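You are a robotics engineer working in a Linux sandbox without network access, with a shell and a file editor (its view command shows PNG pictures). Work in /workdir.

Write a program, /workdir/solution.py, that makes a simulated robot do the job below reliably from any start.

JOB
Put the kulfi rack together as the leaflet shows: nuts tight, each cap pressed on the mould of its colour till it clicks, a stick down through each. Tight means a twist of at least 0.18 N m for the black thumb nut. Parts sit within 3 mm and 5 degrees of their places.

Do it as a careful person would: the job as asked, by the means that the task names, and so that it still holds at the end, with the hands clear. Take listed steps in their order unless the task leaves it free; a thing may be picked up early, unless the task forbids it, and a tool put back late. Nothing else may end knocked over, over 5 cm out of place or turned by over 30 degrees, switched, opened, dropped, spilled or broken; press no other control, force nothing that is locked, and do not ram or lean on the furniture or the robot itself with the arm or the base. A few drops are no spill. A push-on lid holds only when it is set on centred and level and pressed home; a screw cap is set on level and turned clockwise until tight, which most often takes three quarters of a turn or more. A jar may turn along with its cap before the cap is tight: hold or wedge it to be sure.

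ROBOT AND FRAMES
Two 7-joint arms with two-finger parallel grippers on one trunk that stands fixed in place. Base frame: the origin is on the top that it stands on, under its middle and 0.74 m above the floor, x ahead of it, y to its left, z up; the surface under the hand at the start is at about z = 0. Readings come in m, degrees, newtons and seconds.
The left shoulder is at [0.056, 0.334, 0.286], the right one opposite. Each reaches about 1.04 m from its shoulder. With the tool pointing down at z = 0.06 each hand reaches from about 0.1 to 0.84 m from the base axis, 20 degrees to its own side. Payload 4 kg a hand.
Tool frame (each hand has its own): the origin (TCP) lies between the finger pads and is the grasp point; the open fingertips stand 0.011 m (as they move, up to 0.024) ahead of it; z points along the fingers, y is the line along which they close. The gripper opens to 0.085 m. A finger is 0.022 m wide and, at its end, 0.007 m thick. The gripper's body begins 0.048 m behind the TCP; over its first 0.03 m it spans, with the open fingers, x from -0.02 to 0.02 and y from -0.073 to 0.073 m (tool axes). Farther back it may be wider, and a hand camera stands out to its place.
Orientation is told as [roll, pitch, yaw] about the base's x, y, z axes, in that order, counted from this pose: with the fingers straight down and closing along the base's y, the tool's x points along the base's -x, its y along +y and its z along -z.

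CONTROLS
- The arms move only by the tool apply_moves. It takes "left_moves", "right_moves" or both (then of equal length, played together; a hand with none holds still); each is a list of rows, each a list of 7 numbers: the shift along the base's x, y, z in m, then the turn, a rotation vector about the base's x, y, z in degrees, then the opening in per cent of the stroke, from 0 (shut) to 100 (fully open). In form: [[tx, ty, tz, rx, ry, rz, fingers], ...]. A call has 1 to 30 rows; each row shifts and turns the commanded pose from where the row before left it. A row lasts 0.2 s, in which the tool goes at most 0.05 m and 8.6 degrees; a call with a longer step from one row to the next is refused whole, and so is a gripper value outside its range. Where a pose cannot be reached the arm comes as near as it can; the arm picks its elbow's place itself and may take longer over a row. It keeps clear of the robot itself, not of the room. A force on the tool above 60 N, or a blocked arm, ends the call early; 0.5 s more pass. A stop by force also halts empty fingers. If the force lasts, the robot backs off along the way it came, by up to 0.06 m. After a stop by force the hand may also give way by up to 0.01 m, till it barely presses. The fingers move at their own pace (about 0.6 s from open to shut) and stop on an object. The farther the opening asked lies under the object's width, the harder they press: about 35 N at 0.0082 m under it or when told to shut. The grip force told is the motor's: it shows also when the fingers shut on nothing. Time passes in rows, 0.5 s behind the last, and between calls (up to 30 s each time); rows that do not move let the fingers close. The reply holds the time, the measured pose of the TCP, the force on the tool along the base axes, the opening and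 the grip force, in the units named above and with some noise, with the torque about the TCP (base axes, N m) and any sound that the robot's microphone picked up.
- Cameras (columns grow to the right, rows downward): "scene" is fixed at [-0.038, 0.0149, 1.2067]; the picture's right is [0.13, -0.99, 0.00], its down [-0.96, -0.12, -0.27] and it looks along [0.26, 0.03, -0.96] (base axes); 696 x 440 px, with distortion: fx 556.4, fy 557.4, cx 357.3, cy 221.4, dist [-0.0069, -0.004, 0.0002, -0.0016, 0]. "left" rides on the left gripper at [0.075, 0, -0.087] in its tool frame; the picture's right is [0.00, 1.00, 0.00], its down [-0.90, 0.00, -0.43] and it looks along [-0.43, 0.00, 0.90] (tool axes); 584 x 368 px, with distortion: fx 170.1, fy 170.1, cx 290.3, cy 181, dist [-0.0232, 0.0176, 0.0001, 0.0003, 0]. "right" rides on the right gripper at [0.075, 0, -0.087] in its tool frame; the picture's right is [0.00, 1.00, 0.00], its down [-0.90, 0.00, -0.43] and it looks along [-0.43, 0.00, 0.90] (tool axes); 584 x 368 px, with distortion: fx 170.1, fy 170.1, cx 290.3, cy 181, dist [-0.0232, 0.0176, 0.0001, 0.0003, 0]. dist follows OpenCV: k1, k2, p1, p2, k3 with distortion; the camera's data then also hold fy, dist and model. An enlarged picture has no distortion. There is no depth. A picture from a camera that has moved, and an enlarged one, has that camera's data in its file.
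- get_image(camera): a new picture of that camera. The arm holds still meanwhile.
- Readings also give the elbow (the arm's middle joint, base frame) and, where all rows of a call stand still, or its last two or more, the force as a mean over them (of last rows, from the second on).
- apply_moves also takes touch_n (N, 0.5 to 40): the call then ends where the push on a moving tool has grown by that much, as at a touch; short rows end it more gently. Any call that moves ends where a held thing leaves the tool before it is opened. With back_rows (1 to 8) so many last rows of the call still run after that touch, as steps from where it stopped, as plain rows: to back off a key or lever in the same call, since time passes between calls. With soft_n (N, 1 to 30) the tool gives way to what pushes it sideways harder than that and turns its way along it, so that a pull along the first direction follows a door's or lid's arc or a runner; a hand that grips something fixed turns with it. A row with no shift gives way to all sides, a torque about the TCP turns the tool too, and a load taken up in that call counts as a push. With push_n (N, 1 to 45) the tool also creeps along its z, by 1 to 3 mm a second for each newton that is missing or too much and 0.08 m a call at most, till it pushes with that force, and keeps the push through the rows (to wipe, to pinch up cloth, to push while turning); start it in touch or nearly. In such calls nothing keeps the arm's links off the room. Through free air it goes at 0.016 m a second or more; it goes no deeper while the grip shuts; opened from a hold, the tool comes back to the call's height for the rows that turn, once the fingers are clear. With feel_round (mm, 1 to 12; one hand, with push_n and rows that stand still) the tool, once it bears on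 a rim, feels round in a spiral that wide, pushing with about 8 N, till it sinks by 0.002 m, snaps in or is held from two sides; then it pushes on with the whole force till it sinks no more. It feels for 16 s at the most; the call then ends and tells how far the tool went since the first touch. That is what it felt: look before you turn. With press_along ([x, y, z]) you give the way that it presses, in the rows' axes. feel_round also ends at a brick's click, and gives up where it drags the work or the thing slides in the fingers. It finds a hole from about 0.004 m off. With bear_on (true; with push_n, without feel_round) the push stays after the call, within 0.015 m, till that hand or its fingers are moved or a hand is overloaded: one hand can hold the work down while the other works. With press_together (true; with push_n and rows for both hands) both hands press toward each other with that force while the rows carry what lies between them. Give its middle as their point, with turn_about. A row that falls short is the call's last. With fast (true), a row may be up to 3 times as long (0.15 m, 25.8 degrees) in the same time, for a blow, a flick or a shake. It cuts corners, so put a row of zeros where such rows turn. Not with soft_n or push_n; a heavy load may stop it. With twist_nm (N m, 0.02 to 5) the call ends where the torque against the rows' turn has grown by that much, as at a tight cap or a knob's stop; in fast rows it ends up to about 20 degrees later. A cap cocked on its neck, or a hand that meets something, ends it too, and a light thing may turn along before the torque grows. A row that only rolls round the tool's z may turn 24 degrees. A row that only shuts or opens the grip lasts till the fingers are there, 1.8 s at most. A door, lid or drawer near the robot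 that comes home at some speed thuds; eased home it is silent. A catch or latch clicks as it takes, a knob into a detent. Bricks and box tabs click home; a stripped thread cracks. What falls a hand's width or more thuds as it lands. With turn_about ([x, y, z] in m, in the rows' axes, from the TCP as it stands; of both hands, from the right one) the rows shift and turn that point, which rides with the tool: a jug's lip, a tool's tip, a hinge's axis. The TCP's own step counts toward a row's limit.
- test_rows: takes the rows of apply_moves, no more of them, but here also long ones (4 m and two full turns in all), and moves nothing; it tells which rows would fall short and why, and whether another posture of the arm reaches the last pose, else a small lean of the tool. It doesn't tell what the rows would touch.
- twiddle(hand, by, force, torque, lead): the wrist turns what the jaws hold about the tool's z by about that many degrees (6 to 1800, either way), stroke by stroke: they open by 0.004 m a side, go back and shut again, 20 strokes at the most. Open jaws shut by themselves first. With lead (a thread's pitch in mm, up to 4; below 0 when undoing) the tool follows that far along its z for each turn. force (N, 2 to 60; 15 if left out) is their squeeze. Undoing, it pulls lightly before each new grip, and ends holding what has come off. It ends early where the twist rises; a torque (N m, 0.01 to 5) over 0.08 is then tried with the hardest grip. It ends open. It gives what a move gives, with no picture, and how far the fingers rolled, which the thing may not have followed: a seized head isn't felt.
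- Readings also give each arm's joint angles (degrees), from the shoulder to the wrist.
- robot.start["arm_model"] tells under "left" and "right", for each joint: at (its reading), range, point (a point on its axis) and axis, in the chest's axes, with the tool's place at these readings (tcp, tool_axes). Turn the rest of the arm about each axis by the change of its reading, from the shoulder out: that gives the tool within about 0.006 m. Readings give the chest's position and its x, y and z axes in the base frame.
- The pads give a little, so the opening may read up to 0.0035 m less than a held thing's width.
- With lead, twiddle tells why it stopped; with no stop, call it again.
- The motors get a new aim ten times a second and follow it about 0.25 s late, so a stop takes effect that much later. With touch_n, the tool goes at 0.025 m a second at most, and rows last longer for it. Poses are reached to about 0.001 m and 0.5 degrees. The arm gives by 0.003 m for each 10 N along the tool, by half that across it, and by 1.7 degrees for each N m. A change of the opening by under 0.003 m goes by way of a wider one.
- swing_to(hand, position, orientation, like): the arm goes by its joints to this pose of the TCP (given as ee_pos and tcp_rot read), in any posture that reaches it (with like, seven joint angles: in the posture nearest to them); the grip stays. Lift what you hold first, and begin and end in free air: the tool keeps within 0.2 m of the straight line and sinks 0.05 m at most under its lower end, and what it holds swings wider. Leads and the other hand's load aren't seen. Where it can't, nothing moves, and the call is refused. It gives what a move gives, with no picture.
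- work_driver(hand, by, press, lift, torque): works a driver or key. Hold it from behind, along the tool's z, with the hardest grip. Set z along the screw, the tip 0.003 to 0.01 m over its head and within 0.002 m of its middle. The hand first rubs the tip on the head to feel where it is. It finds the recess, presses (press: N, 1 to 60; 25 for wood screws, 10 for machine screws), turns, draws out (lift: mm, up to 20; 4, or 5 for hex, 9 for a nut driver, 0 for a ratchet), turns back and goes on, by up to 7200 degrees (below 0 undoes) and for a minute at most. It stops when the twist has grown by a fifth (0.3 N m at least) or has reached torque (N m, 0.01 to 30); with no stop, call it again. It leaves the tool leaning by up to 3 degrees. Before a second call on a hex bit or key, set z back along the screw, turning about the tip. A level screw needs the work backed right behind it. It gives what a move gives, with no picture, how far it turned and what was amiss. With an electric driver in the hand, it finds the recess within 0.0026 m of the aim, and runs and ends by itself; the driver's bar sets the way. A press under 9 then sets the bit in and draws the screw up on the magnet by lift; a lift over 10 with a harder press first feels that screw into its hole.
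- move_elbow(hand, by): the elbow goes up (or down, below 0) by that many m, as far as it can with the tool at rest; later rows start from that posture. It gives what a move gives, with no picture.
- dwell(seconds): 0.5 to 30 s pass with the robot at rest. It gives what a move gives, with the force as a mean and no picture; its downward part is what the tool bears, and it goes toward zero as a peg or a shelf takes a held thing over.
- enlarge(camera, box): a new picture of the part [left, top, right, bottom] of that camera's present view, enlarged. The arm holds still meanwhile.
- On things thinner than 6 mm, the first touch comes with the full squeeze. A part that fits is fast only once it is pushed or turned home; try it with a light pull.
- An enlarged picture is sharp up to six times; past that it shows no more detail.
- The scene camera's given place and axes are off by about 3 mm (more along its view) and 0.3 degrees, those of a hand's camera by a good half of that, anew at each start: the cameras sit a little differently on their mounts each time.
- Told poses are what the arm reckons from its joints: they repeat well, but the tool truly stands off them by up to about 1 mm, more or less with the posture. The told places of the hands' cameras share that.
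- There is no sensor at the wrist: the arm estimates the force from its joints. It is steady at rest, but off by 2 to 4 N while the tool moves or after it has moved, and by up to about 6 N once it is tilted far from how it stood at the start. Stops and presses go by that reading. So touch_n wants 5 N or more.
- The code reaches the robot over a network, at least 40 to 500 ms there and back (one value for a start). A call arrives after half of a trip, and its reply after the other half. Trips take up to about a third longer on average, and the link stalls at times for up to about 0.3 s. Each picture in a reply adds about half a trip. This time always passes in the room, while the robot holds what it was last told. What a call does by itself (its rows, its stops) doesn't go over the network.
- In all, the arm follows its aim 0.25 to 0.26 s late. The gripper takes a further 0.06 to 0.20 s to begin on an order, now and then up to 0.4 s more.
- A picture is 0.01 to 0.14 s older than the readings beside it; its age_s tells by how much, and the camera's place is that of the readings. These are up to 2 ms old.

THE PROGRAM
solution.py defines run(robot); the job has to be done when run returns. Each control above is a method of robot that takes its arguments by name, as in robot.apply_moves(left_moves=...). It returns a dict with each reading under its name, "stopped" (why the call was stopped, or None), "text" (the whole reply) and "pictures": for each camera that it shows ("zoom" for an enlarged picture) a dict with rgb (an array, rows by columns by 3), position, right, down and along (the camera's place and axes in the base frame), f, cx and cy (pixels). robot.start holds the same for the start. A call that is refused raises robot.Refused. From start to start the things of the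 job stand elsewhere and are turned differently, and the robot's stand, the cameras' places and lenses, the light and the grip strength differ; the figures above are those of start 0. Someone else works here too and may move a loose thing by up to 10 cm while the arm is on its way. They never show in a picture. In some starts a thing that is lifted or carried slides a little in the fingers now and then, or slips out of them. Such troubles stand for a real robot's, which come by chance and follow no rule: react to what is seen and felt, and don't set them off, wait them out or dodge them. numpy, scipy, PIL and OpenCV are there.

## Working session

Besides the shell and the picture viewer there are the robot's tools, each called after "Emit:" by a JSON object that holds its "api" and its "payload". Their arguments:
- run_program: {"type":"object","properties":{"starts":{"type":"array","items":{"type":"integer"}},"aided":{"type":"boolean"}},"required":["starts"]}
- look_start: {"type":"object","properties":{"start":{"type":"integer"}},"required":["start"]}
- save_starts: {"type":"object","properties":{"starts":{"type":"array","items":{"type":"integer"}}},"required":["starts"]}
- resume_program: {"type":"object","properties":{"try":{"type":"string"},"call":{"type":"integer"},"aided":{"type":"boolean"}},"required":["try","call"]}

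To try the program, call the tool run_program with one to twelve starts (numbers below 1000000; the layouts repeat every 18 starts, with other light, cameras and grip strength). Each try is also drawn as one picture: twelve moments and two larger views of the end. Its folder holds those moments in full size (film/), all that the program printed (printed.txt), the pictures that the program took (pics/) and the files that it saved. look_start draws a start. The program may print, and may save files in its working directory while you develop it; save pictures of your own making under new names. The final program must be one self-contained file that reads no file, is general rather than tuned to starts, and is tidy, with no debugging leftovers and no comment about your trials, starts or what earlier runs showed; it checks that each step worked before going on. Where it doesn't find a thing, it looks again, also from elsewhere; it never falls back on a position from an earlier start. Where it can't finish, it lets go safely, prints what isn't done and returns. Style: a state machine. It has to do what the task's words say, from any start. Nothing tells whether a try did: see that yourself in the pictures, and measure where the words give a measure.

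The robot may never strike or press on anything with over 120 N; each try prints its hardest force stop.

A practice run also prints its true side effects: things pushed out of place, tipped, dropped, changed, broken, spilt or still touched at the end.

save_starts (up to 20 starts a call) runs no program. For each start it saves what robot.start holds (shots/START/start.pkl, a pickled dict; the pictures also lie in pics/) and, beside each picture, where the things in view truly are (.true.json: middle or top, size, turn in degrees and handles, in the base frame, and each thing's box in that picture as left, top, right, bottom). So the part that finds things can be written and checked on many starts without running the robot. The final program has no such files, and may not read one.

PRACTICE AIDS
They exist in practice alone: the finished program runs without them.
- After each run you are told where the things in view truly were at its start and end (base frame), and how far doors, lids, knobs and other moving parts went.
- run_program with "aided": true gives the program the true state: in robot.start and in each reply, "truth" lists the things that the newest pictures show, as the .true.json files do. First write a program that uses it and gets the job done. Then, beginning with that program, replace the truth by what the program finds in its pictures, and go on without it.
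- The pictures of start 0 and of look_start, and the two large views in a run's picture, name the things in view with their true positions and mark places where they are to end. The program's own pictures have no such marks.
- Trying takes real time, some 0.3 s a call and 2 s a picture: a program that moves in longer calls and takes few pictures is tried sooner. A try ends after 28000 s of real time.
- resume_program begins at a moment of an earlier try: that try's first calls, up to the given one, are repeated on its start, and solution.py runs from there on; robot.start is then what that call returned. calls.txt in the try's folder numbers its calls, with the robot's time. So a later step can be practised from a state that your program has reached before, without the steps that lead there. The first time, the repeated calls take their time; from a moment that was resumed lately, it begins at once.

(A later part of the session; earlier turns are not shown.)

```bash
cd /workdir && cat src/30_vision.py
```

```text
# ---------------------------------------------------------------------------------------------- vision

# Each look's hue in degrees, its tolerance, and the range of saturation over which it sets in.
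HUES = {"pink": (-8, 30, 0.15, 0.4), "orange": (65, 24, 0.35, 0.7), "green": (160, 38, 0.2, 0.42),
        "blue": (232, 30, 0.3, 0.6), "bamboo": (78, 22, 0.1, 0.3)}
AREA = np.array([[-0.08, -0.88], [0.76, 0.88]])
PAD_DEPTH = 0.115  # how far the finger pads, on which a hand's camera is trued, are ahead of it


def level(value, knee):
    """Rises from 0 toward 1 and is half way at the knee."""
    value = np.maximum(value, 0)
    return value / (value + knee)


class View:
    """An undistorted picture with its camera's pose."""

    def __init__(self, picture, side, correction, covers=()):
        self.side = side
        self.rgb = np.float32(picture["rgb"]) / 255
        axes = Rotation.from_matrix(np.transpose([picture[k] for k in ("right", "down", "along")])).as_matrix()
        self.camera = correction @ Pose(picture["position"], axes)
        self.f, self.centre = picture["f"], np.array([picture["cx"], picture["cy"]])
        self.clear = self.without(np.pad(np.ones_like(self.rgb[3:-3, 3:-3, 0]), 3), covers)
        self.cache = {}

    def without(self, mask, solids):
        """The mask, less what these clouds of points cover."""
        mask = mask.copy()
        for points in solids:
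            points = points[self.depth(points) > 0.02]
            if len(points):
                cv2.fillConvexPoly(mask, cv2.convexHull(np.int32(self.project(points).round())), 0)
        return mask

    def depth(self, points):
        return (points - self.camera.p) @ self.camera.axis

    def project(self, points):
        local = self.camera.local(points)
        return local[..., :2] / np.maximum(local[..., 2:], MM) * self.f + self.centre

    @staticmethod
    def read(image, pixels):
        return cv2.remap(image, np.float32(pixels).clip(-9, 9999), None, cv2.INTER_LINEAR)

    def shows(self, points):
        return (self.read(self.clear, self.project(points)[None])[0] > 0.9) & (self.depth(points) > 0.02)

    @cached_property
    def logs(self):
        return np.log(cv2.GaussianBlur(self.rgb, (0, 0), 0.7) + 0.04)

    def likeness(self, look):
        """A picture that is high where a thing of that look shows, by about 1 over its surroundings."""
        if look not in self.cache:
            r, g, b = cv2.split(self.logs)
            if look in HUES:
                hue, tolerance, dull, strong = HUES[look]
                saturation, angle = cv2.cartToPolar((r - g) * 0.707, (r + g - 2 * b) * 0.408, angleInDegrees=True)
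                self.cache[look] = (np.clip((saturation - dull) / (strong - dull), 0, 1)
                                    * np.clip(2 - 2 * np.abs(wrap(angle - hue)) / tolerance, 0, 1)
                                    * (0.4 + np.exp(cv2.max(cv2.max(r, g), b))))
            else:
                self.cache[look] = {"bright": g, "dark": -g, "black": 2 * np.clip(b - r, -0.3, 0.15) - g}[look]
        return self.cache[look]

    def slopes(self, look, blur):
        """The gradients, across and down, of the three colours and the likeness."""
        key = look, max(0, round(np.log2(blur / 0.8)))
        if key not in self.cache:
            sigma = 0.8 * 2 ** key[1]
            smooth = cv2.GaussianBlur(np.dstack([self.rgb, self.likeness(look)]), (0, 0), sigma)
            self.cache[key] = [cv2.Sobel(smooth, -1, *order, ksize=1, scale=1.5 * sigma) for order in ((1, 0), (0, 1))]
        return self.cache[key]

    def edge_at(self, look, blur, pixels, outward):
        """Across each row's outward direction: the contrast, how clean an edge it is, and how the likeness drops."""
        across, down = (self.read(image, pixels) for image in self.slopes(look, blur))
        nx, ny = np.float32(outward.T)[:, :, None, None]
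        normal, along = across * nx + down * ny, across * ny - down * nx
        contrast = norm(normal[..., :3])
        return contrast, level(contrast - 1.5 * norm(along[..., :3]), 0.02), level(-normal[..., 3], 0.05)


def ray_hits(faces, eye, points, beyond):
    """Which of the rays from the eye to the points, drawn out to `beyond` times their length, pass through a solid."""
    slope = (points - eye) @ faces[:, :3].T + 1e-12
    crossing = -(faces[:, :3] @ eye + faces[:, 3] + 0.2 * MM) / slope
    return np.where(slope < 0, crossing, 0).max(axis=1) < np.where(slope > 0, crossing, beyond).min(axis=1)


def marks_from(eye, shape):
    """The dashes of a shape's lines that show from a point of its frame; the look lies to the left of each."""
    hidden = [ray_hits(faces, eye, shape.marks.mean(axis=1), 1) for faces in shape.faces]
    return shape.marks[~np.any(hidden, axis=0)]


def silhouette_from(eye, shape):
    """The dashes along a round shape's silhouette; flat shapes go by their lines alone."""
    found = [np.zeros((0, 2, 3))]
    sight = Pose(eye, turn_onto(Z, shape.middle - eye))
    for k, solid in enumerate([] if shape.period else map(np.vstack, shape.solids)):
        local = sight.local(solid)
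        rim = cv2.convexHull(np.float32(local[:, :2] / local[:, 2:]), clockwise=True, returnPoints=False)
        pieces = dashes(solid[rim.ravel()], shape.grain / 2)
        for faces in shape.faces[:k] + shape.faces[k + 1:]:
            pieces = pieces[~ray_hits(faces, eye, pieces.mean(axis=1), 2)]
        found.append(pieces)
    return np.vstack(found)


def visible_edges(thing, pose, views, others):
    """For each view that shows some: the points on the thing's edges, and their outward directions in the picture."""
    for view in views:
        eye = pose.local(view.camera.p)
        pieces = pose(np.vstack([marks_from(eye, thing.shape), silhouette_from(eye, thing.shape)]))
        pieces = pieces[view.shows(pieces.mean(axis=1))] if len(pieces) else pieces
        sight = unit(pose(thing.shape.middle) - view.camera.p)
        for other in others:
            if norm(np.cross(other.middle - view.camera.p, sight)) < other.shape.radius + thing.shape.radius:
                for faces in other.shape.faces:
                    local = other.pose.local(pieces.mean(axis=1))
                    pieces = pieces[~ray_hits(faces, other.pose.local(view.camera.p), local, 1)]
        if len(pieces) >= 10:
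            along = unit(np.diff(view.project(pieces), axis=1)[:, 0])
            yield view, pieces.mean(axis=1), along[:, ::-1] * (-1, 1)


def pixel_rates(view, points, frame):
    """How the points' pixels move with a shift (per metre) or a turn (per degree) on the frame's axes."""
    motions = list(frame.R.T) + [np.radians(np.cross(axis, points - frame.p)) for axis in frame.R.T]
    return np.stack([view.project(points + 1e-5 * m) - view.project(points) for m in motions], axis=-1) * 1e5


@dataclass
class Match:
    pose: Pose
    support: float = 0.0  # from 0 to 1: how well the pictures bear out the edges that should show
    shown: int = 0        # how many points on its edges should show


def fit(thing, start, views, shift, swing, others=(), frame=None):
    """Lays a thing's edges on those in the pictures; it may shift (mm) and swing (degrees) so far on the frame's axes."""
    frame = frame or Pose(start(thing.shape.middle))
    slack = np.r_[np.multiply(shift, MM), swing] + 1e-6

    def moved(by):
        return frame @ Pose(by[:3], turn(by[3:6])) @ frame.inverse @ start

    sweep = slack * np.repeat([1, np.radians(thing.shape.radius) / 2], 3)
    step = 0.7 * MM
    while np.prod(2 * np.round(sweep / step) + 1) > 1500:
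        step *= 1.15
    counts = np.round(sweep / step).astype(int)
    trials = np.array(list(product(*(range(-n, n + 1) for n in counts)))) / np.maximum(counts, 1)
    scores = np.zeros(len(trials))
    for view, points, outward in visible_edges(thing, start, views, others):
        points, outward = (values[::1 + len(values) // 80] for values in (points, outward))
        pixels = view.project(points)[:, None] + (pixel_rates(view, points, frame) @ (trials * slack).T).swapaxes(1, 2)
        scale = view.f / view.depth(points).mean()
        _, clean, drop = view.edge_at(thing.look, 0.4 * step * scale, pixels, outward)
        scores += (clean * (0.3 + 0.7 * drop)).sum(axis=0)

    # Each hand's camera may also be turned a little on its mount: two more unknowns for each.
    change = np.r_[slack * trials[np.argmax(scores * (1 - 0.03 * norm(trials) ** 2))], np.zeros(4)]
    firmness = np.diag(9 / np.r_[slack, np.full(4, 0.8)] ** 2)
    for tolerance in np.geomspace(max(step, 1.5 * MM), 0.3 * MM, 4):
        peaks = [edge_peaks(thing.look, tolerance, frame, change, *seen)
                 for seen in visible_edges(thing, moved(change), views, others)]
        if not peaks:
            return Match(start)
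        rates, offsets, strengths = map(np.concatenate, zip(*peaks))
        rows = np.arange(len(rates))
        for _ in range(8):
            pull = strengths * np.exp(-0.5 * (offsets - (rates @ change)[:, None]) ** 2)
            best = pull.argmax(axis=1)
            weighted = rates.T * pull[rows, best] * 40 / len(rows)
            change = np.linalg.solve(weighted @ rates + firmness, weighted @ offsets[rows, best])
    return Match(moved(change), pull[rows, best].sum() / (len(rows) + 10), len(rows))


def edge_peaks(look, tolerance, frame, change, view, points, outward):
    """The edges beside each point: how the point moves across them, their offsets (in tolerances) and strengths."""
    depth = view.depth(points)
    width = max(1.0, tolerance * view.f / depth.mean())
    swivel = outward * (np.radians(view.f) * (1 - PAD_DEPTH / depth))[:, None]
    rates = np.hstack([np.einsum("ni,nik->nk", outward, pixel_rates(view, points, frame))]
                      + [swivel * (side == view.side) for side in SIDES]) / width
    offsets = np.linspace(-3, 3, 19) + (rates[:, 6:] @ change[6:])[:, None]
    pixels = view.project(points)[:, None] + outward[:, None] * offsets[..., None] * width
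    contrast, clean, drop = view.edge_at(look, width / 3, pixels, outward)
    drop = cv2.dilate(drop, np.ones((1, 1 + 2 * int(1 + 5 / width)), np.uint8))  # colour is less sharp than brightness
    before, here, after = contrast[:, :-2], contrast[:, 1:-1], contrast[:, 2:]
    crest = (here > before) & (here >= after)
    between = crest * (after - before) / np.maximum(4 * here - 2 * before - 2 * after, 1e-9) / 3
    return (rates, offsets[:, 1:-1] + between + (rates[:, :6] @ change[:6])[:, None],
            (clean * (0.3 + 0.7 * drop))[:, 1:-1] * crest)


def swung_stick(view, pose, pivot):
    """A held stick's pose, swung about the pivot's y until its tip is where its two edges end in the picture."""
    angles = np.arange(-16, 16.1, 0.25)
    poses = [pivot @ Pose(R=turn(Y * angle)) @ pivot.inverse @ pose for angle in angles]
    tips, flanks = np.array([pose.p for pose in poses]), []
    for side in (pivot.R @ Y, pivot.R @ -Y):
        pixels = view.project(tips[:, None] + np.linspace(1.9 * MM, 3.3 * MM, 6)[:, None] * side)
        _, clean, drop = view.edge_at("bamboo", 1, pixels, unit(pixels[:, -1] - pixels[:, 0]))
        flanks.append((clean * (0.3 + 0.7 * drop)).max(axis=1))
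    band = (np.minimum(np.sqrt(flanks[0] * flanks[1]), 0.3) - 0.13) * view.shows(tips)
    outward = np.argsort(norm(view.project(tips) - view.project(pivot.p)))
    end = outward[np.cumsum(band[outward]).argmax()]
    return poses[end] if 2.5 < abs(angles[end]) < 16 and view.shows(tips)[end - 1:end + 2].all() else pose


def plan_view(views, masks, look, z, cell):
    """The views' likeness, laid together on a level plane; its rows run along x and its columns along y."""
    xs, ys = (np.arange(low, high, cell, dtype=np.float32) for low, high in AREA.T)
    total = np.zeros((len(xs), len(ys), 2), np.float32)
    for view, mask in zip(views, masks):
        lens = np.array([[view.f, 0, view.centre[0]], [0, view.f, view.centre[1]], [0, 0, 1]])
        plane = np.c_[Y * cell, X * cell, np.r_[AREA[0], z] - view.camera.p]
        layers = cv2.GaussianBlur(np.dstack([view.likeness(look) * mask, mask]), (0, 0),
                                  0.4 * cell * view.f / view.camera.p[2])
        laid = cv2.warpPerspective(layers, lens @ view.camera.R.T @ plane, (len(ys), len(xs)),
                                   flags=cv2.INTER_LINEAR | cv2.WARP_INVERSE_MAP)
        dx, dy, dz = (np.float32(a - b) for a, b in zip((xs[:, None], ys, z), view.camera.p))
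        ahead = dx * view.camera.axis[0] + dy * view.camera.axis[1] + dz * view.camera.axis[2] > 0
        total += laid * (ahead / (dx ** 2 + dy ** 2 + dz ** 2))[..., None]
    return np.where(total[..., 1] > 0.1, total[..., 0] / np.maximum(total[..., 1], 0.1), np.nan)


def search(thing, tilt, floor, views, others, count):
    """The likeliest poses, at most `count`, of a thing that rests at this tilt anywhere on the table."""
    shape, cell = thing.shape, thing.shape.grain
    rest = shape.resting(0, 0, floor, 0, tilt)
    pieces = rest((marks_from if shape.period else silhouette_from)(rest.local(Z * 5), shape))
    pieces = pieces[np.linspace(0, len(pieces) - 1, 48 if shape.period else 24).astype(int)]
    points, outward = pieces.mean(axis=1), unit(np.cross(pieces[:, 1] - pieces[:, 0], Z))
    heights = np.round(points[:, 2] / (2 * cell)) * 2 * cell
    margin = int(shape.radius / cell) + 3
    covers = [other.pose(np.vstack([dashes(loop, 4 * MM)[:, 0] for loop in solid]))
              for other in others for solid in other.shape.solids if other.pose(solid[-1])[:, 2].max() > floor + 0.01]
    masks = [view.without(view.clear, covers) for view in views]
    maps = {z: np.pad(plan_view(views, masks, thing.look, z, cell), margin, constant_values=np.nan)
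            for z in set(heights)}

    def shifted(z, offset):
        i, j = np.round(offset[:2] / cell).astype(int)
        return maps[z][margin + i:i - margin, margin + j:j - margin]

    span = 360 if 0 < tilt < 180 else shape.period
    best = best_yaw = np.zeros_like(shifted(heights[0], np.zeros(2)))
    for yaw in np.linspace(0, span, 1 + int(np.radians(span) * shape.radius / (2 * cell)), endpoint=False):
        R, score = turn(Z * yaw), np.zeros_like(best)
        for z, point, out in zip(heights, points @ R.T, outward @ R.T * 1.3 * cell):
            drop = np.clip(shifted(z, point - out) - shifted(z, point + out), -0.4, 0.4)
            score += cv2.patchNaNs(drop, 0)
        best_yaw, best = np.where(score > best, yaw, best_yaw), np.maximum(score, best)
    poses = []
    while len(poses) < count and best.max() > 0.05 * len(points):
        i, j = np.unravel_index(best.argmax(), best.shape)
        poses.append(shape.resting(*(AREA[0] + (i * cell, j * cell)), floor, best_yaw[i, j], tilt))
        cv2.circle(best, (int(j), int(i)), 9, 0, -1)
    return poses
```

```bash
cd /workdir && cat src/40_table.py
```

```text
# ------------------------------------------------------------------------------------ what stands where

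FAINT, SEEN, FOUND = 0.21, 0.3, 0.38  # the support that a thing needs to be believed, to be measured, and to be found
NEAREST_WALL = 0.65


def merit(match):
    """A match's support, less a little where it has the thing fallen over."""
    return match.support - 0.08 * (match.pose.tilt > 20)


def follow_up(thing, start, views, others=(), reach=8):
    """Fits a resting thing near a pose, keeping its height and tilt nearly as they are."""
    if thing.shape is STICK:
        swing = (5, 5, 5)
    elif thing.shape.period and not thing.shape.holds:
        swing = (0.2, 0.2, 3)
    else:
        upright = abs(wrap(start.tilt, 180)) < 1
        swing = (0.3, 0.3, 3 * bool(thing.shape.period)) if upright else (6, 6, 10)
    return fit(thing, start, views, (reach, reach, 3 if thing.shape.period else 1), swing, others)


def likelier(expected, free):
    """The match that keeps to what was expected, unless the freer one is clearly better."""
    return free if free.support > expected.support + 0.1 else expected


def sits(part, goal):
    """Whether a part is in its place, all along its length; a stick has play in its cap."""
    ends = np.array([X * x * MM for x in POSTS]) if part.shape is GUIDE else part.shape.middle[None]
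    misses = norm(part.pose(ends)[:, None] - goal(ends)).min(axis=1)
    play = 2 if part.shape is STICK else 1
    return misses.max() < 3 * MM * play and angle_between(part.pose.axis, goal.axis) < 5 * play


class Table:
    """The things on the table, as far as the cameras have shown them."""

    def __init__(self):
        self.rack = Thing(BASE, "bright")
        self.trays = [Thing(BLACK_TRAY, "dark"), Thing(BROWN_TRAY, "dark")]
        # The things of one group can be taken for each other, so they are searched for together.
        self.groups = [[Thing(LEAFLET, "bright")], [self.rack, Thing(GUIDE, "bright")], self.trays]
        self.groups += [[Thing(CAP, colour), Thing(MOULD, colour)] for colour in COLOURS]
        self.groups += [[Thing(STICK, "bamboo") for _ in SOCKETS], [Thing(NUT, "black") for _ in POSTS]]
        self.seats = leaflet_seats()

    @property
    def things(self):
        return [thing for group in self.groups for thing in group]

    def others(self, *left_out):
        return [thing for thing in self.things if thing.found and thing not in left_out]

    def fitted(self):
        return [seat.part for seat in self.seats if seat.part]

    def loose_for(self, seat):
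        return [thing for thing in self.others(*self.fitted()) if (thing.shape, thing.look) == (seat.shape, seat.look)]

    def floor(self, point):
        """The height of the table, tray or base plate under a point."""
        for thing, height in [(tray, TRAY_FLOOR) for tray in self.trays] + [(self.rack, 8 * MM)]:
            if thing.spans(point):
                return height
        return 0.0

    def wall(self):
        """How far ahead the wall is at least: it stands behind the leaflet."""
        leaflet = self.groups[0][0]
        return max(NEAREST_WALL, leaflet.pose(LEAFLET.corners)[:, 0].max() + 0.02 if leaflet.pose else 0)

    def covered(self, point):
        return any(thing.spans(point) for thing in self.things)

    def goal(self, seat):
        """Where the seat's part belongs now."""
        return (seat.on.part if seat.on else self.rack).pose @ seat.place

    def holes(self):
        """The holes in which the sticks stand ready."""
        return [self.trays[1].pose @ hole for hole in STICK_HOLES if self.trays[1].found]

    def hole_at(self, pose):
        return next((hole for hole in self.holes() if norm(hole.p - pose.p) < 12 * MM and pose.tilt < 10), None)

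    def note(self, thing, pose):
        if thing is self.rack:
            # The base looks the same from both ends: its first socket is taken to be the one on the robot's left.
            if abs(wrap(pose.yaw - (thing.pose.yaw if thing.pose else -100))) > 90:
                pose = pose @ flat(0, 0, yaw=180)
            for part in self.fitted():
                part.pose = pose @ thing.pose.inverse @ part.pose
        thing.pose, thing.found = pose, True

    def fill(self, seat, part):
        seat.part, part.pose, part.found = part, self.goal(seat), True
        if seat.shape is GUIDE:
            # From here on, base and guide are one thing to the cameras.
            self.rack.shape = RACK
            self.groups = [[thing for thing in group if thing is not part] for group in self.groups]

    def track(self, thing, views, start):
        """Measures a thing that should be near a pose, and tells whether it is."""
        others = self.others(thing)
        match = follow_up(thing, start, views, others)
        if thing.shape.holds and (thing.shape is not STICK or match.support <= SEEN):
            swing = (1, 4, 4) if thing.shape.period else (12, 12, 12)
            match = likelier(match, fit(thing, start, views, (10, 10, 10), swing, others))
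        thing.found = match.support > SEEN
        if thing.found:
            self.note(thing, match.pose)
        return thing.found

    def review(self, views, near=None, held=None):
        """Checks that the loose things are where they were, searches for the missing, and tells if any had gone."""
        gone = False
        for thing in self.others(held, *self.fitted()):
            if near is None or norm((thing.middle - near)[:2]) < 0.15 + thing.shape.radius:
                match = follow_up(thing, thing.pose, views, self.others(thing), reach=6)
                if match.shown * thing.shape.grain > 5 * thing.shape.radius and match.support < FAINT:
                    thing.found, gone = False, True
        for group in self.groups:
            self.locate([thing for thing in group if not thing.found and (thing.pose or near is None)], views)
        return gone

    def guesses(self, thing, views):
        """Rough poses at which a thing may be; one that was seen before and is lost may also have fallen over."""
        shape = thing.shape
        if shape is STICK:
            yield from self.holes()
        floors = [0.02 if shape is GUIDE else 0.0]
        if thing.pose and shape.holds:
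            floors.append(0.053)
        for tilt, floor in product(shape.tilts if thing.pose else (0,), floors):
            for pose in search(thing, tilt, floor, views, self.others(), 8 if shape is NUT else 3):
                if shape.holds and not floor:
                    pose = pose.shifted(Z * self.floor(pose(shape.middle)))
                yield pose
                if shape.period == 360:
                    yield pose @ flat(0, 0, yaw=180)

    def locate(self, missing, views):
        """Searches the views for these things; the best match is taken first."""
        offers = [(thing.shape, follow_up(thing, pose, views, self.others()))
                  for thing in {thing.shape: thing for thing in missing}.values()
                  for pose in self.guesses(thing, views)]
        for shape, match in sorted(offers, key=lambda offer: -merit(offer[1])):
            takers = [thing for thing in missing if thing.shape is shape and not thing.found]
            if takers and self.vacant(takers[0], match.pose):
                expected = shape is STICK and not takers[0].pose and self.hole_at(match.pose)
                if merit(match) > (FAINT if expected else FOUND):
                    self.note(takers[0], match.pose)

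    def vacant(self, thing, pose):
        """Whether no other thing of that look is known to be at this place."""
        room = 0.012 if thing.shape is STICK else thing.shape.radius * (0.5 if thing.shape.period else 1.2)
        return all(norm(other.middle - pose(thing.shape.middle)) > room
                   for other in self.others(thing) if other.look == thing.look)
```

```bash
cd /workdir && cat src/50_space.py src/55_plan.py src/60_arm.py
```

```text
# ------------------------------------------------------------------------------------ ways for the arms

WIDEST_ROLL = 146    # either way from 180, at which the camera faces away from the shoulder
SHORTEST_ARC, LONGEST_ARC = 60, 210  # of one stroke on a nut
TRAVEL_HEIGHT = 0.1  # over every loose part but the sticks
CLEAR_HEIGHT = 0.18  # over the sticks too
LIFT = 0.06
SHELF_DEPTH, SHELF_HEIGHT = 0.32, 0.665
OPEN_BY = 16 * MM    # how much wider than a part the fingers are as they come and go


def box_corners(low, high):
    return np.where(np.array(list(product((0, 1), repeat=3)))[:, None], high, low)


def sweep(side, start, end):
    """Tool poses, half a row apart, from one stance to another."""
    rough = [pose_of(side, stance) for stance in np.linspace(start, end, 5)]
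    count = int(4 * max(rows_needed(a, b) for a, b in zip(rough, rough[1:])) + 0.99)
    return [pose_of(side, stance) for stance in np.linspace(start, end, 2 * count + 1)[1:]]


def screwed(tool, angle):
    """The tool pose after it has turned a nut clockwise by an angle."""
    pivot = tool(Z * (fingertip(NUT.holds[0].width) - PAD_MIDDLE))
    return Pose(pivot, turn(-Z * angle)) @ tool.shifted(-pivot)


def offset(a, b):
    """The shift and the turn from one pose to another."""
    return np.r_[b.p - a.p, turn_vector(b.R @ a.R.T)]


def rows_needed(a, b, step=0.045):
    return max(norm(offset(a, b).reshape(2, 3)) / (step, 8.2))


class Space:
    """The room that an arm has, with its fingers at an opening and maybe a part in them.

    Plans keep a little spare from the arm's limits, so that they still hold once things are measured closely.
    """

    def __init__(self, table, side, opening, left_out=(), load=None, spare=0.0):
        things = table.others(*left_out)
        self.side, self.spare = side, spare
        self.points = np.vstack([MOUNTS.skin] + [thing.pose(thing.shape.skin) for thing in things])
        self.tall = self.points[(self.points[:, 2] > 0.1) & (norm((self.points - shoulder(side))[:, :2]) > 0.07)][::4]
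        self.wall = table.wall() - spare
        self.bodies = [(Pose(), *hand_boxes(opening))]
        if load:
            shape, grip = load
            self.bodies.append((grip, shape.corners.min(axis=0)[None], shape.corners.max(axis=0)[None], np.zeros(1)))

    def extent(self, tool, direction):
        """How far the hand and its load reach in a direction."""
        return max(((tool @ frame)(box_corners(low, high)) @ direction + padding).max()
                   for frame, low, high, padding in self.bodies)

    def above(self, tool, entry=0.0):
        """The pose over this one at which ways begin and end."""
        lowest = -self.extent(tool, -Z)
        height = np.clip(lowest + max(LIFT, entry + 0.025), TRAVEL_HEIGHT, CLEAR_HEIGHT)
        return tool.shifted(Z * max(0, height - lowest))

    def gap(self, tool):
        """How near the hand and its load come to anything but the table; gaps over 0.03 m count as that."""
        near = self.points[self.points[:, 2] > -self.extent(tool, -Z) - 0.03]
        gap = min(0.03, self.wall - 0.01 - self.extent(tool, X))
        for frame, lows, highs, paddings in self.bodies:
            local = (tool @ frame).local(near)
            local = local[np.all((local > lows.min(axis=0) - 0.075) & (local < highs.max(axis=0) + 0.03), axis=1)]
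            outside = np.maximum(lows[:, None] - local, local - highs[:, None]).clip(0)
            gap = (norm(outside) - paddings[:, None]).min(initial=gap)
        return gap

    def reaches(self, tool):
        """Whether the arm can hold this pose with its links clear of the shelf, the wall and all else."""
        joints = arm_links(self.side, tool)
        span, bend = joints[2] - joints[0], angle_between(joints[2] - joints[1], tool.axis)
        if not (0.258 + self.spare < norm(span) < 0.72 - self.spare and norm(span[:2]) > 0.15 and bend < 112):
            return False
        links = np.linspace(joints[:-1], joints[1:], 10).reshape(-1, 3)
        to_shelf = norm(((self.wall - SHELF_DEPTH, SHELF_HEIGHT) - links[:, ::2]).clip(0))
        return min(to_shelf.min(), self.wall - links[:, 0].max(), norm(self.tall[:, None] - links).min()) > 0.056

    def admits(self, tool, gap):
        """Whether the arm can work at this pose, with such a gap round the hand."""
        rolls = stance_of(self.side, tool)[ROLL] - 180, joint_angles(self.side, tool)[6]
        return np.abs(rolls).max() < WIDEST_ROLL - self.spare / MM and self.reaches(tool) and self.gap(tool) > gap

    def cost(self, tool, screwing=False):
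        """How awkward it is to come straight down to this pose, and maybe turn there; infinite where it can't be done."""
        if not (self.extent(tool, -Z) < 0 and self.admits(tool, self.spare / 8) and self.reaches(tool.shifted(Z * LIFT))):
            return np.inf
        room = min(self.gap(tool.shifted(Z * rise)) for rise in np.linspace(10 * MM, LIFT, 3))
        arc = self.free_arc(tool) if screwing else LONGEST_ARC
        if room <= self.spare / 2 or arc < SHORTEST_ARC + self.spare / MM:
            return np.inf
        roll, lean = stance_of(self.side, tool)[ROLL], 180 - tool.tilt
        strain = np.interp(norm(tool(-Z * HAND_LENGTH) - shoulder(self.side)), (0.26, 0.29, 0.5, 0.72), (1.5, 0, 0, 2))
        turning = (LONGEST_ARC - arc) / 30 + 3 * (screwing and lean > 2)
        return lean / 10 + abs(roll - 180) / 150 + max(0, 5 - room / (2 * MM)) + strain + turning

    def free_arc(self, tool):
        """How far the hand can turn a nut clockwise from this pose."""
        arc = 0
        while arc < LONGEST_ARC and self.admits(screwed(tool, arc + 15), 6 * MM):
            arc += 15
        return arc

    def route(self, start, goal):
        """A clear way that goes up, across and down, as legs of tool poses; None if there is none."""
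        ends = np.array([stance_of(self.side, tool) for tool in (start, goal)])
        lowest = TRAVEL_HEIGHT + max(tool.p[2] + self.extent(tool, -Z) for tool in (start, goal))

        def passable(tool):
            away = min(norm((tool.p - end.p)[:2]) + MM * norm(offset(tool, end)[3:]) for end in (start, goal))
            return self.reaches(tool) and self.gap(tool) > min(0.02, 0.25 * away)

        @lru_cache
        def leg(a, b):
            tools = sweep(self.side, a, b)
            return tools[1::2] if all(map(passable, tools[2::5] + tools)) else None

        lanes, rises = (None, 0.3, 0.25, 0.36, 0.44), (0, 0.025, 0.055, 0.09, 0.13, 0.19)
        for lane, rise, level_way in product(lanes, rises, (False, True)):
            tops = ends.copy()
            tops[:, HEIGHT] = lowest + rise if level_way else np.maximum(ends[:, HEIGHT], lowest + rise)
            in_lane = tops.copy()
            if lane:
                # A wrist that is behind the shoulder gives it a wide berth.
                x, y = (tops[:, :2] - shoulder(self.side)[:2]).T
                in_lane[:, WRIST_X] = lane
                in_lane[:, WRIST_Y] += np.sign(y) * (0.04 - x).clip(0)
            stances = [tuple(stance) for stance in (ends[0], tops[0], *in_lane, tops[1], ends[1])]
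            if all(leg(*stances[k:k + 2]) is not None for k in (0, 4, 1, 3, 2)):
                return [leg(a, b) for a, b in zip(stances, stances[1:]) if leg(a, b)]
        return None


# ---------------------------------------------------------------------------------------- grasp planning

LEANS = sorted(range(-175, 181, 5), key=abs)
SPARE = 4 * MM


def grip_on(hold, lean):
    """A part's pose in the tool frame, for a hand that leans so far from the part's axis."""
    R = hand_axes(0, lean)
    pad_corner = (5 + 6 * abs(R[0, 2]) + 4 * abs(R[2, 2])) * MM
    height = hold.high - hold.bite + pad_corner if abs(lean) <= 60 else (hold.low + hold.high) / 2
    return Pose(X * hold.aside + Z * height - R[:, 2] * (fingertip(hold.width) - PAD_MIDDLE), R).inverse


def hand_poses(shape, pose, grip):
    """The tool poses that hold a part at a pose with the fingers closing level."""
    if not shape.period:
        pose = Pose(pose.p, turn(Z * heading(pose.axis)) @ turn(Y * pose.tilt))
    spins = (0, 180) if shape.period or abs(wrap(pose.tilt, 180)) > 15 else range(0, 360, 15)
    tools = [pose @ flat(0, 0, yaw=spin) @ grip.inverse for spin in spins]
    return [tool for tool in tools if tool.tilt > 88]


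def hand_pose(shape, pose, grip, like):
    """The tool pose that holds a part at a pose and is turned least from another."""
    if shape.period:
        return min(hand_poses(shape, pose, grip), key=lambda tool: norm(offset(like, tool)[3:]), default=like)
    R = turn_onto(like.R @ grip.axis, pose.axis) @ like.R
    return Pose(pose.p - R @ grip.p, R)


def off_the_floor(tool, width, floor):
    """The tool pose, raised where the fingertips would touch the floor."""
    return tool.shifted(Z * max(0, floor + MM - tool(pads(width).corners)[:, 2].min()))


def turning_cost(a, b):
    return norm(offset(a, b)[3:]) / 200


@dataclass
class Move:
    """A part's way to its seat or, where it has to be taken anew first, to a free spot on the table."""
    cost: float
    side: str
    part: Thing
    hold: Hold
    lean: float
    grip: Pose
    pick: Pose
    place: Pose
    spot: Pose = None


class Planner:
    """Chooses the arm and the grasp for one part."""

    def __init__(self, table, part, shunned):
        self.table, self.part, self.shape, self.shunned = table, part, part.shape, shunned
        self.spaces = {(side, hold): Space(table, side, hold.width + OPEN_BY, [part], spare=SPARE)
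                       for side in SIDES for hold in part.shape.holds}

    def move_to(self, goal):
        direct = self.best_move(self.part.pose, goal, seating=True)
        if not direct and self.shape is STICK and self.part.pose.tilt > 60:
            self.part.pose = self.part.pose @ Pose(2 * STICK.middle, turn(Y * 180))  # its ends are alike
            direct = self.best_move(self.part.pose, goal, seating=True)
        # A nut is worth taking anew where that makes it much easier to turn.
        limit = np.inf if not direct else direct.cost - 2 if self.shape is NUT else 0
        for spot in self.free_spots() if limit > 2 else ():
            move = self.best_move(self.part.pose, spot, seating=False)
            onward = move and self.best_move(spot, goal, seating=True)
            if onward and onward.cost < limit or move and not direct and spot.tilt < self.part.pose.tilt - 30:
                return replace(move, spot=spot)
        return direct

    def redirect(self, move, goal):
        """The move of a part that is held already: to the goal if there is one and it can be, else to a free spot."""
        space = self.spaces[move.side, move.hold]
        for end in [goal] * bool(goal) + self.free_spots():
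            places = self.ranked(space, hand_poses(self.shape, end, move.grip), end is goal and self.shape is NUT)
            for _, place in sorted(places, key=lambda place: place[0] + turning_cost(move.place, place[1]))[:3]:
                option = replace(move, place=place, spot=None if end is goal else end)
                if self.can_carry(option, self.part.pose @ move.grip.inverse):
                    return option
        return None

    def free_spots(self):
        """Poses in which the part can stand or lie between the arms, far from everything."""
        grid = np.array(list(product(np.arange(0.14, 0.5, 0.02), np.arange(-0.5, 0.5, 0.02))))
        spans = np.array([norm(grid - shoulder(side)[:2]) for side in SIDES])
        room = KDTree(next(iter(self.spaces.values())).points[:, :2]).query(grid)[0]
        free = (room > 0.04) & (spans.min(axis=0) > 0.28) & [not self.table.covered(np.r_[spot, 0]) for spot in grid]
        merits = free * (1 + room.clip(0, 0.08) - 0.2 * spans.max(axis=0).clip(0.5))
        spots, now = [], self.part.pose
        while len(spots) < 6 and merits.max() > 0:
            spots.append(grid[merits.argmax()])
            merits[norm(grid - spots[-1]) < 0.1] = 0
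        return [self.shape.resting(x, y, 0, heading(now.axis) if tilt else now.yaw, tilt)
                for tilt, (x, y) in product(self.shape.tilts[:2], spots)]

    def best_move(self, source, goal, seating):
        screwing = seating and self.shape is NUT
        best = None
        for lean, (side, hold) in product(LEANS[:11] if screwing else LEANS, self.spaces):
            # A hand that leans with its camera on top sees little of a large part.
            extra = 1.5 * self.shape.holds.index(hold) + max(0, lean) * self.shape.radius
            least = extra + (abs(abs(lean) - source.tilt) + abs(abs(lean) - goal.tilt)) / 10
            if abs(lean) > hold.lean or best and least > best.cost:
                continue
            space, grip = self.spaces[side, hold], grip_on(hold, lean)
            picks = self.ranked(space, [off_the_floor(tool, hold.width, self.table.floor(source.p))
                                        for tool in hand_poses(self.shape, source, grip)])
            places = picks and self.ranked(space, hand_poses(self.shape, goal, grip), screwing)
            moves = [Move(extra + a + b + turning_cost(pick, place), side, self.part, hold, lean, grip, pick, place)
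                     for (a, pick), (b, place) in product(picks, places)]
            for move in sorted(moves, key=lambda move: move.cost)[:2 if best else 4]:
                if ((not best or move.cost < best.cost) and self.can_carry(move, move.pick)
                        and space.route(rest_pose(side), space.above(move.pick)) is not None):
                    best = move
        return best

    def ranked(self, space, tools, screwing=False):
        """The tool poses that the arm can take, each with its cost."""
        costs = []
        for tool in tools:
            cost = space.cost(tool, screwing)
            if cost < np.inf:
                cost += sum(0.4 + 2 * (rows_needed(tool, bad) < 3) for side, bad in self.shunned if side == space.side)
                costs.append((cost, tool))
        return costs

    def can_carry(self, move, start):
        laden = Space(self.table, move.side, move.hold.width, [self.part], (self.shape, move.grip), SPARE)
        return laden.route(laden.above(start), laden.above(move.place)) is not None


# ---------------------------------------------------------------------------------------------- the arms

class Setback(Exception):
    """A step has not worked out; the job goes on from a safe state."""


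class Link:
    """Calls the robot, and keeps its newest readings and what it has heard."""

    def __init__(self, robot):
        self.robot = robot
        self.readings = dict(robot.start)
        self.heard = ""

    def call(self, name, **arguments):
        try:
            reply = getattr(self.robot, name)(**arguments)
        except self.robot.Refused as refusal:
            raise Setback(f"{name} was refused: {refusal}") from refusal
        self.readings.update(reply)
        self.heard += str(reply.get("heard") or "")
        return reply


class Arm:
    def __init__(self, link, side):
        self.link, self.side = link, side
        self.lens = link.robot.start["pictures"][side]
        self.eye_offset = np.zeros(3)  # where the camera truly is, from its told place, on the tool's axes
        self.eye_support = 0
        self.opening = STROKE

    def reading(self, name):
        return np.array(self.link.readings[f"{self.side}_{name}"])

    @property
    def pose(self):
        return tool_pose(self.link.readings, self.side)

    @property
    def elbow_offset(self):
        """How far the elbow is from its highest place, which the ways are planned for."""
        return norm(self.reading("elbow") - arm_links(self.side, self.pose)[1])

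    @property
    def tangled(self):
        return self.elbow_offset > 0.2 or abs(self.reading("joint angles")[2]) > 100

    @property
    def holding(self):
        return self.reading("gripper_force") > 4 and self.reading("width") > self.opening + 1.5 * MM

    # Rows go from the measured pose, so what the arm falls short of its aim is made up for in the next move.

    def row(self, step=(0,) * 6):
        return [*map(float, step), float(100 * self.opening / STROKE)]

    def rows_along(self, legs, step=0.046):
        """Rows through each leg's poses, with a rest between legs so that no corner is cut."""
        rows, at = [], self.pose
        for leg in legs:
            for pose in leg:
                count = int(0.97 * rows_needed(at, pose, step)) + 1
                rows += [self.row(offset(at, pose) / count)] * count
                at = pose
            rows.append(self.row())
        return rows[:-1]

    def rows_screwing(self, angle, step=23.5):
        """Rows that turn the hand clockwise round a nut: an upright hand only rolls, a leaning one swings."""
        tool = self.pose
        if tool.tilt < 177.5:
            angles = np.linspace(0, angle, int(abs(angle) / min(step, 8)) + 2)
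            return self.rows_along([[screwed(tool, part) for part in angles[1:]]])
        count = int(abs(angle) / step) + 1
        return [self.row(np.r_[0, 0, 0, tool.axis * angle / count])] * count

    def rows_opening(self, opening):
        self.opening = np.clip(opening, 0, STROKE)
        return [self.row()]

    def play(self, rows, **guards):
        """Plays the rows and tells whether one of the guards ended them."""
        for first in range(0, len(rows), 30):
            stopped = self.link.call("apply_moves", **{f"{self.side}_moves": rows[first:first + 30]}, **guards)["stopped"]
            if stopped and not (guards and "asked" in stopped or "feel_round" in guards):
                raise Setback(f"the {self.side} arm was stopped: {stopped}")
            if stopped:
                return True
        return False

    def set_fingers(self, opening):
        self.play(self.rows_opening(opening))

    def follow(self, legs):
        """Goes along a way, raising the elbow whenever the turns have swung it aside, and checks that it arrives."""
        rows = self.rows_along(legs)
        for first in range(0, len(rows), 16):
            self.play(rows[first:first + 16])
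            if self.elbow_offset > 0.14 and self.pose.p[2] > TRAVEL_HEIGHT:
                self.link.call("move_elbow", hand=self.side, by=0.3)
        if legs and rows_needed(self.pose, legs[-1][-1]) > 0.4:
            raise Setback(f"the {self.side} arm fell short")

    def go(self, pose):
        self.follow([[pose]])

    def settle(self, pose, tolerance):
        """Goes to a pose and corrects until it is there, sideways, within the tolerance."""
        self.go(pose)
        for _ in range(6):
            error = offset(self.pose, pose)
            if norm(error[:2]) < tolerance and abs(error[2]) < 2 * tolerance and norm(error[3:]) < 0.7 * tolerance / MM:
                return
            self.play([self.row(0.6 * error)])
        if norm(self.pose.p - pose.p) > 2.5 * MM:
            raise Setback(f"the {self.side} arm did not settle")

    def lower(self, height, step):
        """Goes straight down to a height or until it touches; tells how far above that height it ends."""
        self.play(self.rows_along([[self.pose.at_height(height)]], step), touch_n=7)
        return self.pose.p[2] - height

    def withdraw(self):
        """Draws back from under the shelf, then goes to its resting place by the joints, ending with the elbow up."""
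        start, rest = self.pose, rest_pose(self.side)
        self.play(self.rows_along([[Pose([min(start.p[0], 0.3), start.p[1], 0.22], start.R)]]))
        angles = Rotation.from_matrix(rest.R @ hand_axes(0).T).as_euler("xyz", degrees=True)
        self.link.call("swing_to", hand=self.side, position=rest.p.tolist(), orientation=angles.tolist(),
                       like=joint_angles(self.side, rest).tolist())

    def picture_of(self, points):
        """An enlarged picture that takes in these points, given in the tool frame, as far as the camera can."""
        local = EYE.local(points)
        pixels = local[:, :2] / np.maximum(local[:, 2:], 0.02) * self.lens["f"] + (self.lens["cx"], self.lens["cy"])
        pixels = pixels.clip((70, 0), np.subtract(self.lens["rgb"].shape[1::-1], (70, 30)))
        middle, half = (pixels.max(axis=0) + pixels.min(axis=0)) / 2, np.maximum(np.ptp(pixels, axis=0) / 2, 31)
        box = np.r_[middle - half, middle + half].clip(0, self.lens["rgb"].shape[1::-1] * 2)
        return self.link.call("enlarge", camera=self.side, box=box.tolist())["pictures"]["zoom"]

    def view(self, points=None):
        """A view of these points and a little round them, or of all that lies under the hand."""
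        tool = self.pose
        if points is None:
            points = tool([(0.22, -0.29, 0.27), (-0.24, 0.29, 0.27), (0.22, 0.29, 0.27)])
        points = tool.local(points)
        picture = self.picture_of(np.vstack([points + (8 * MM, 8 * MM, 0), points - (8 * MM, 8 * MM, 0)]))
        return View(picture, self.side, Pose(tool.R @ self.eye_offset), robot_solids(self.link.readings, self.side))

    def true_camera(self):
        """Finds where the camera sits from the look of the open finger pads, unless they have shown well before."""
        if self.eye_support < FOUND:
            shape = pads(float(self.reading("width")))
            views = [View(self.picture_of(np.vstack(pad)), self.side, self.pose.inverse) for pad in shape.solids]
            match = fit(Thing(shape, "dark"), Pose(), views, (6, 6, 6), (0, 0, 0))
            if match.support > max(self.eye_support, FAINT):
                self.eye_offset, self.eye_support = -match.pose.p, match.support
```

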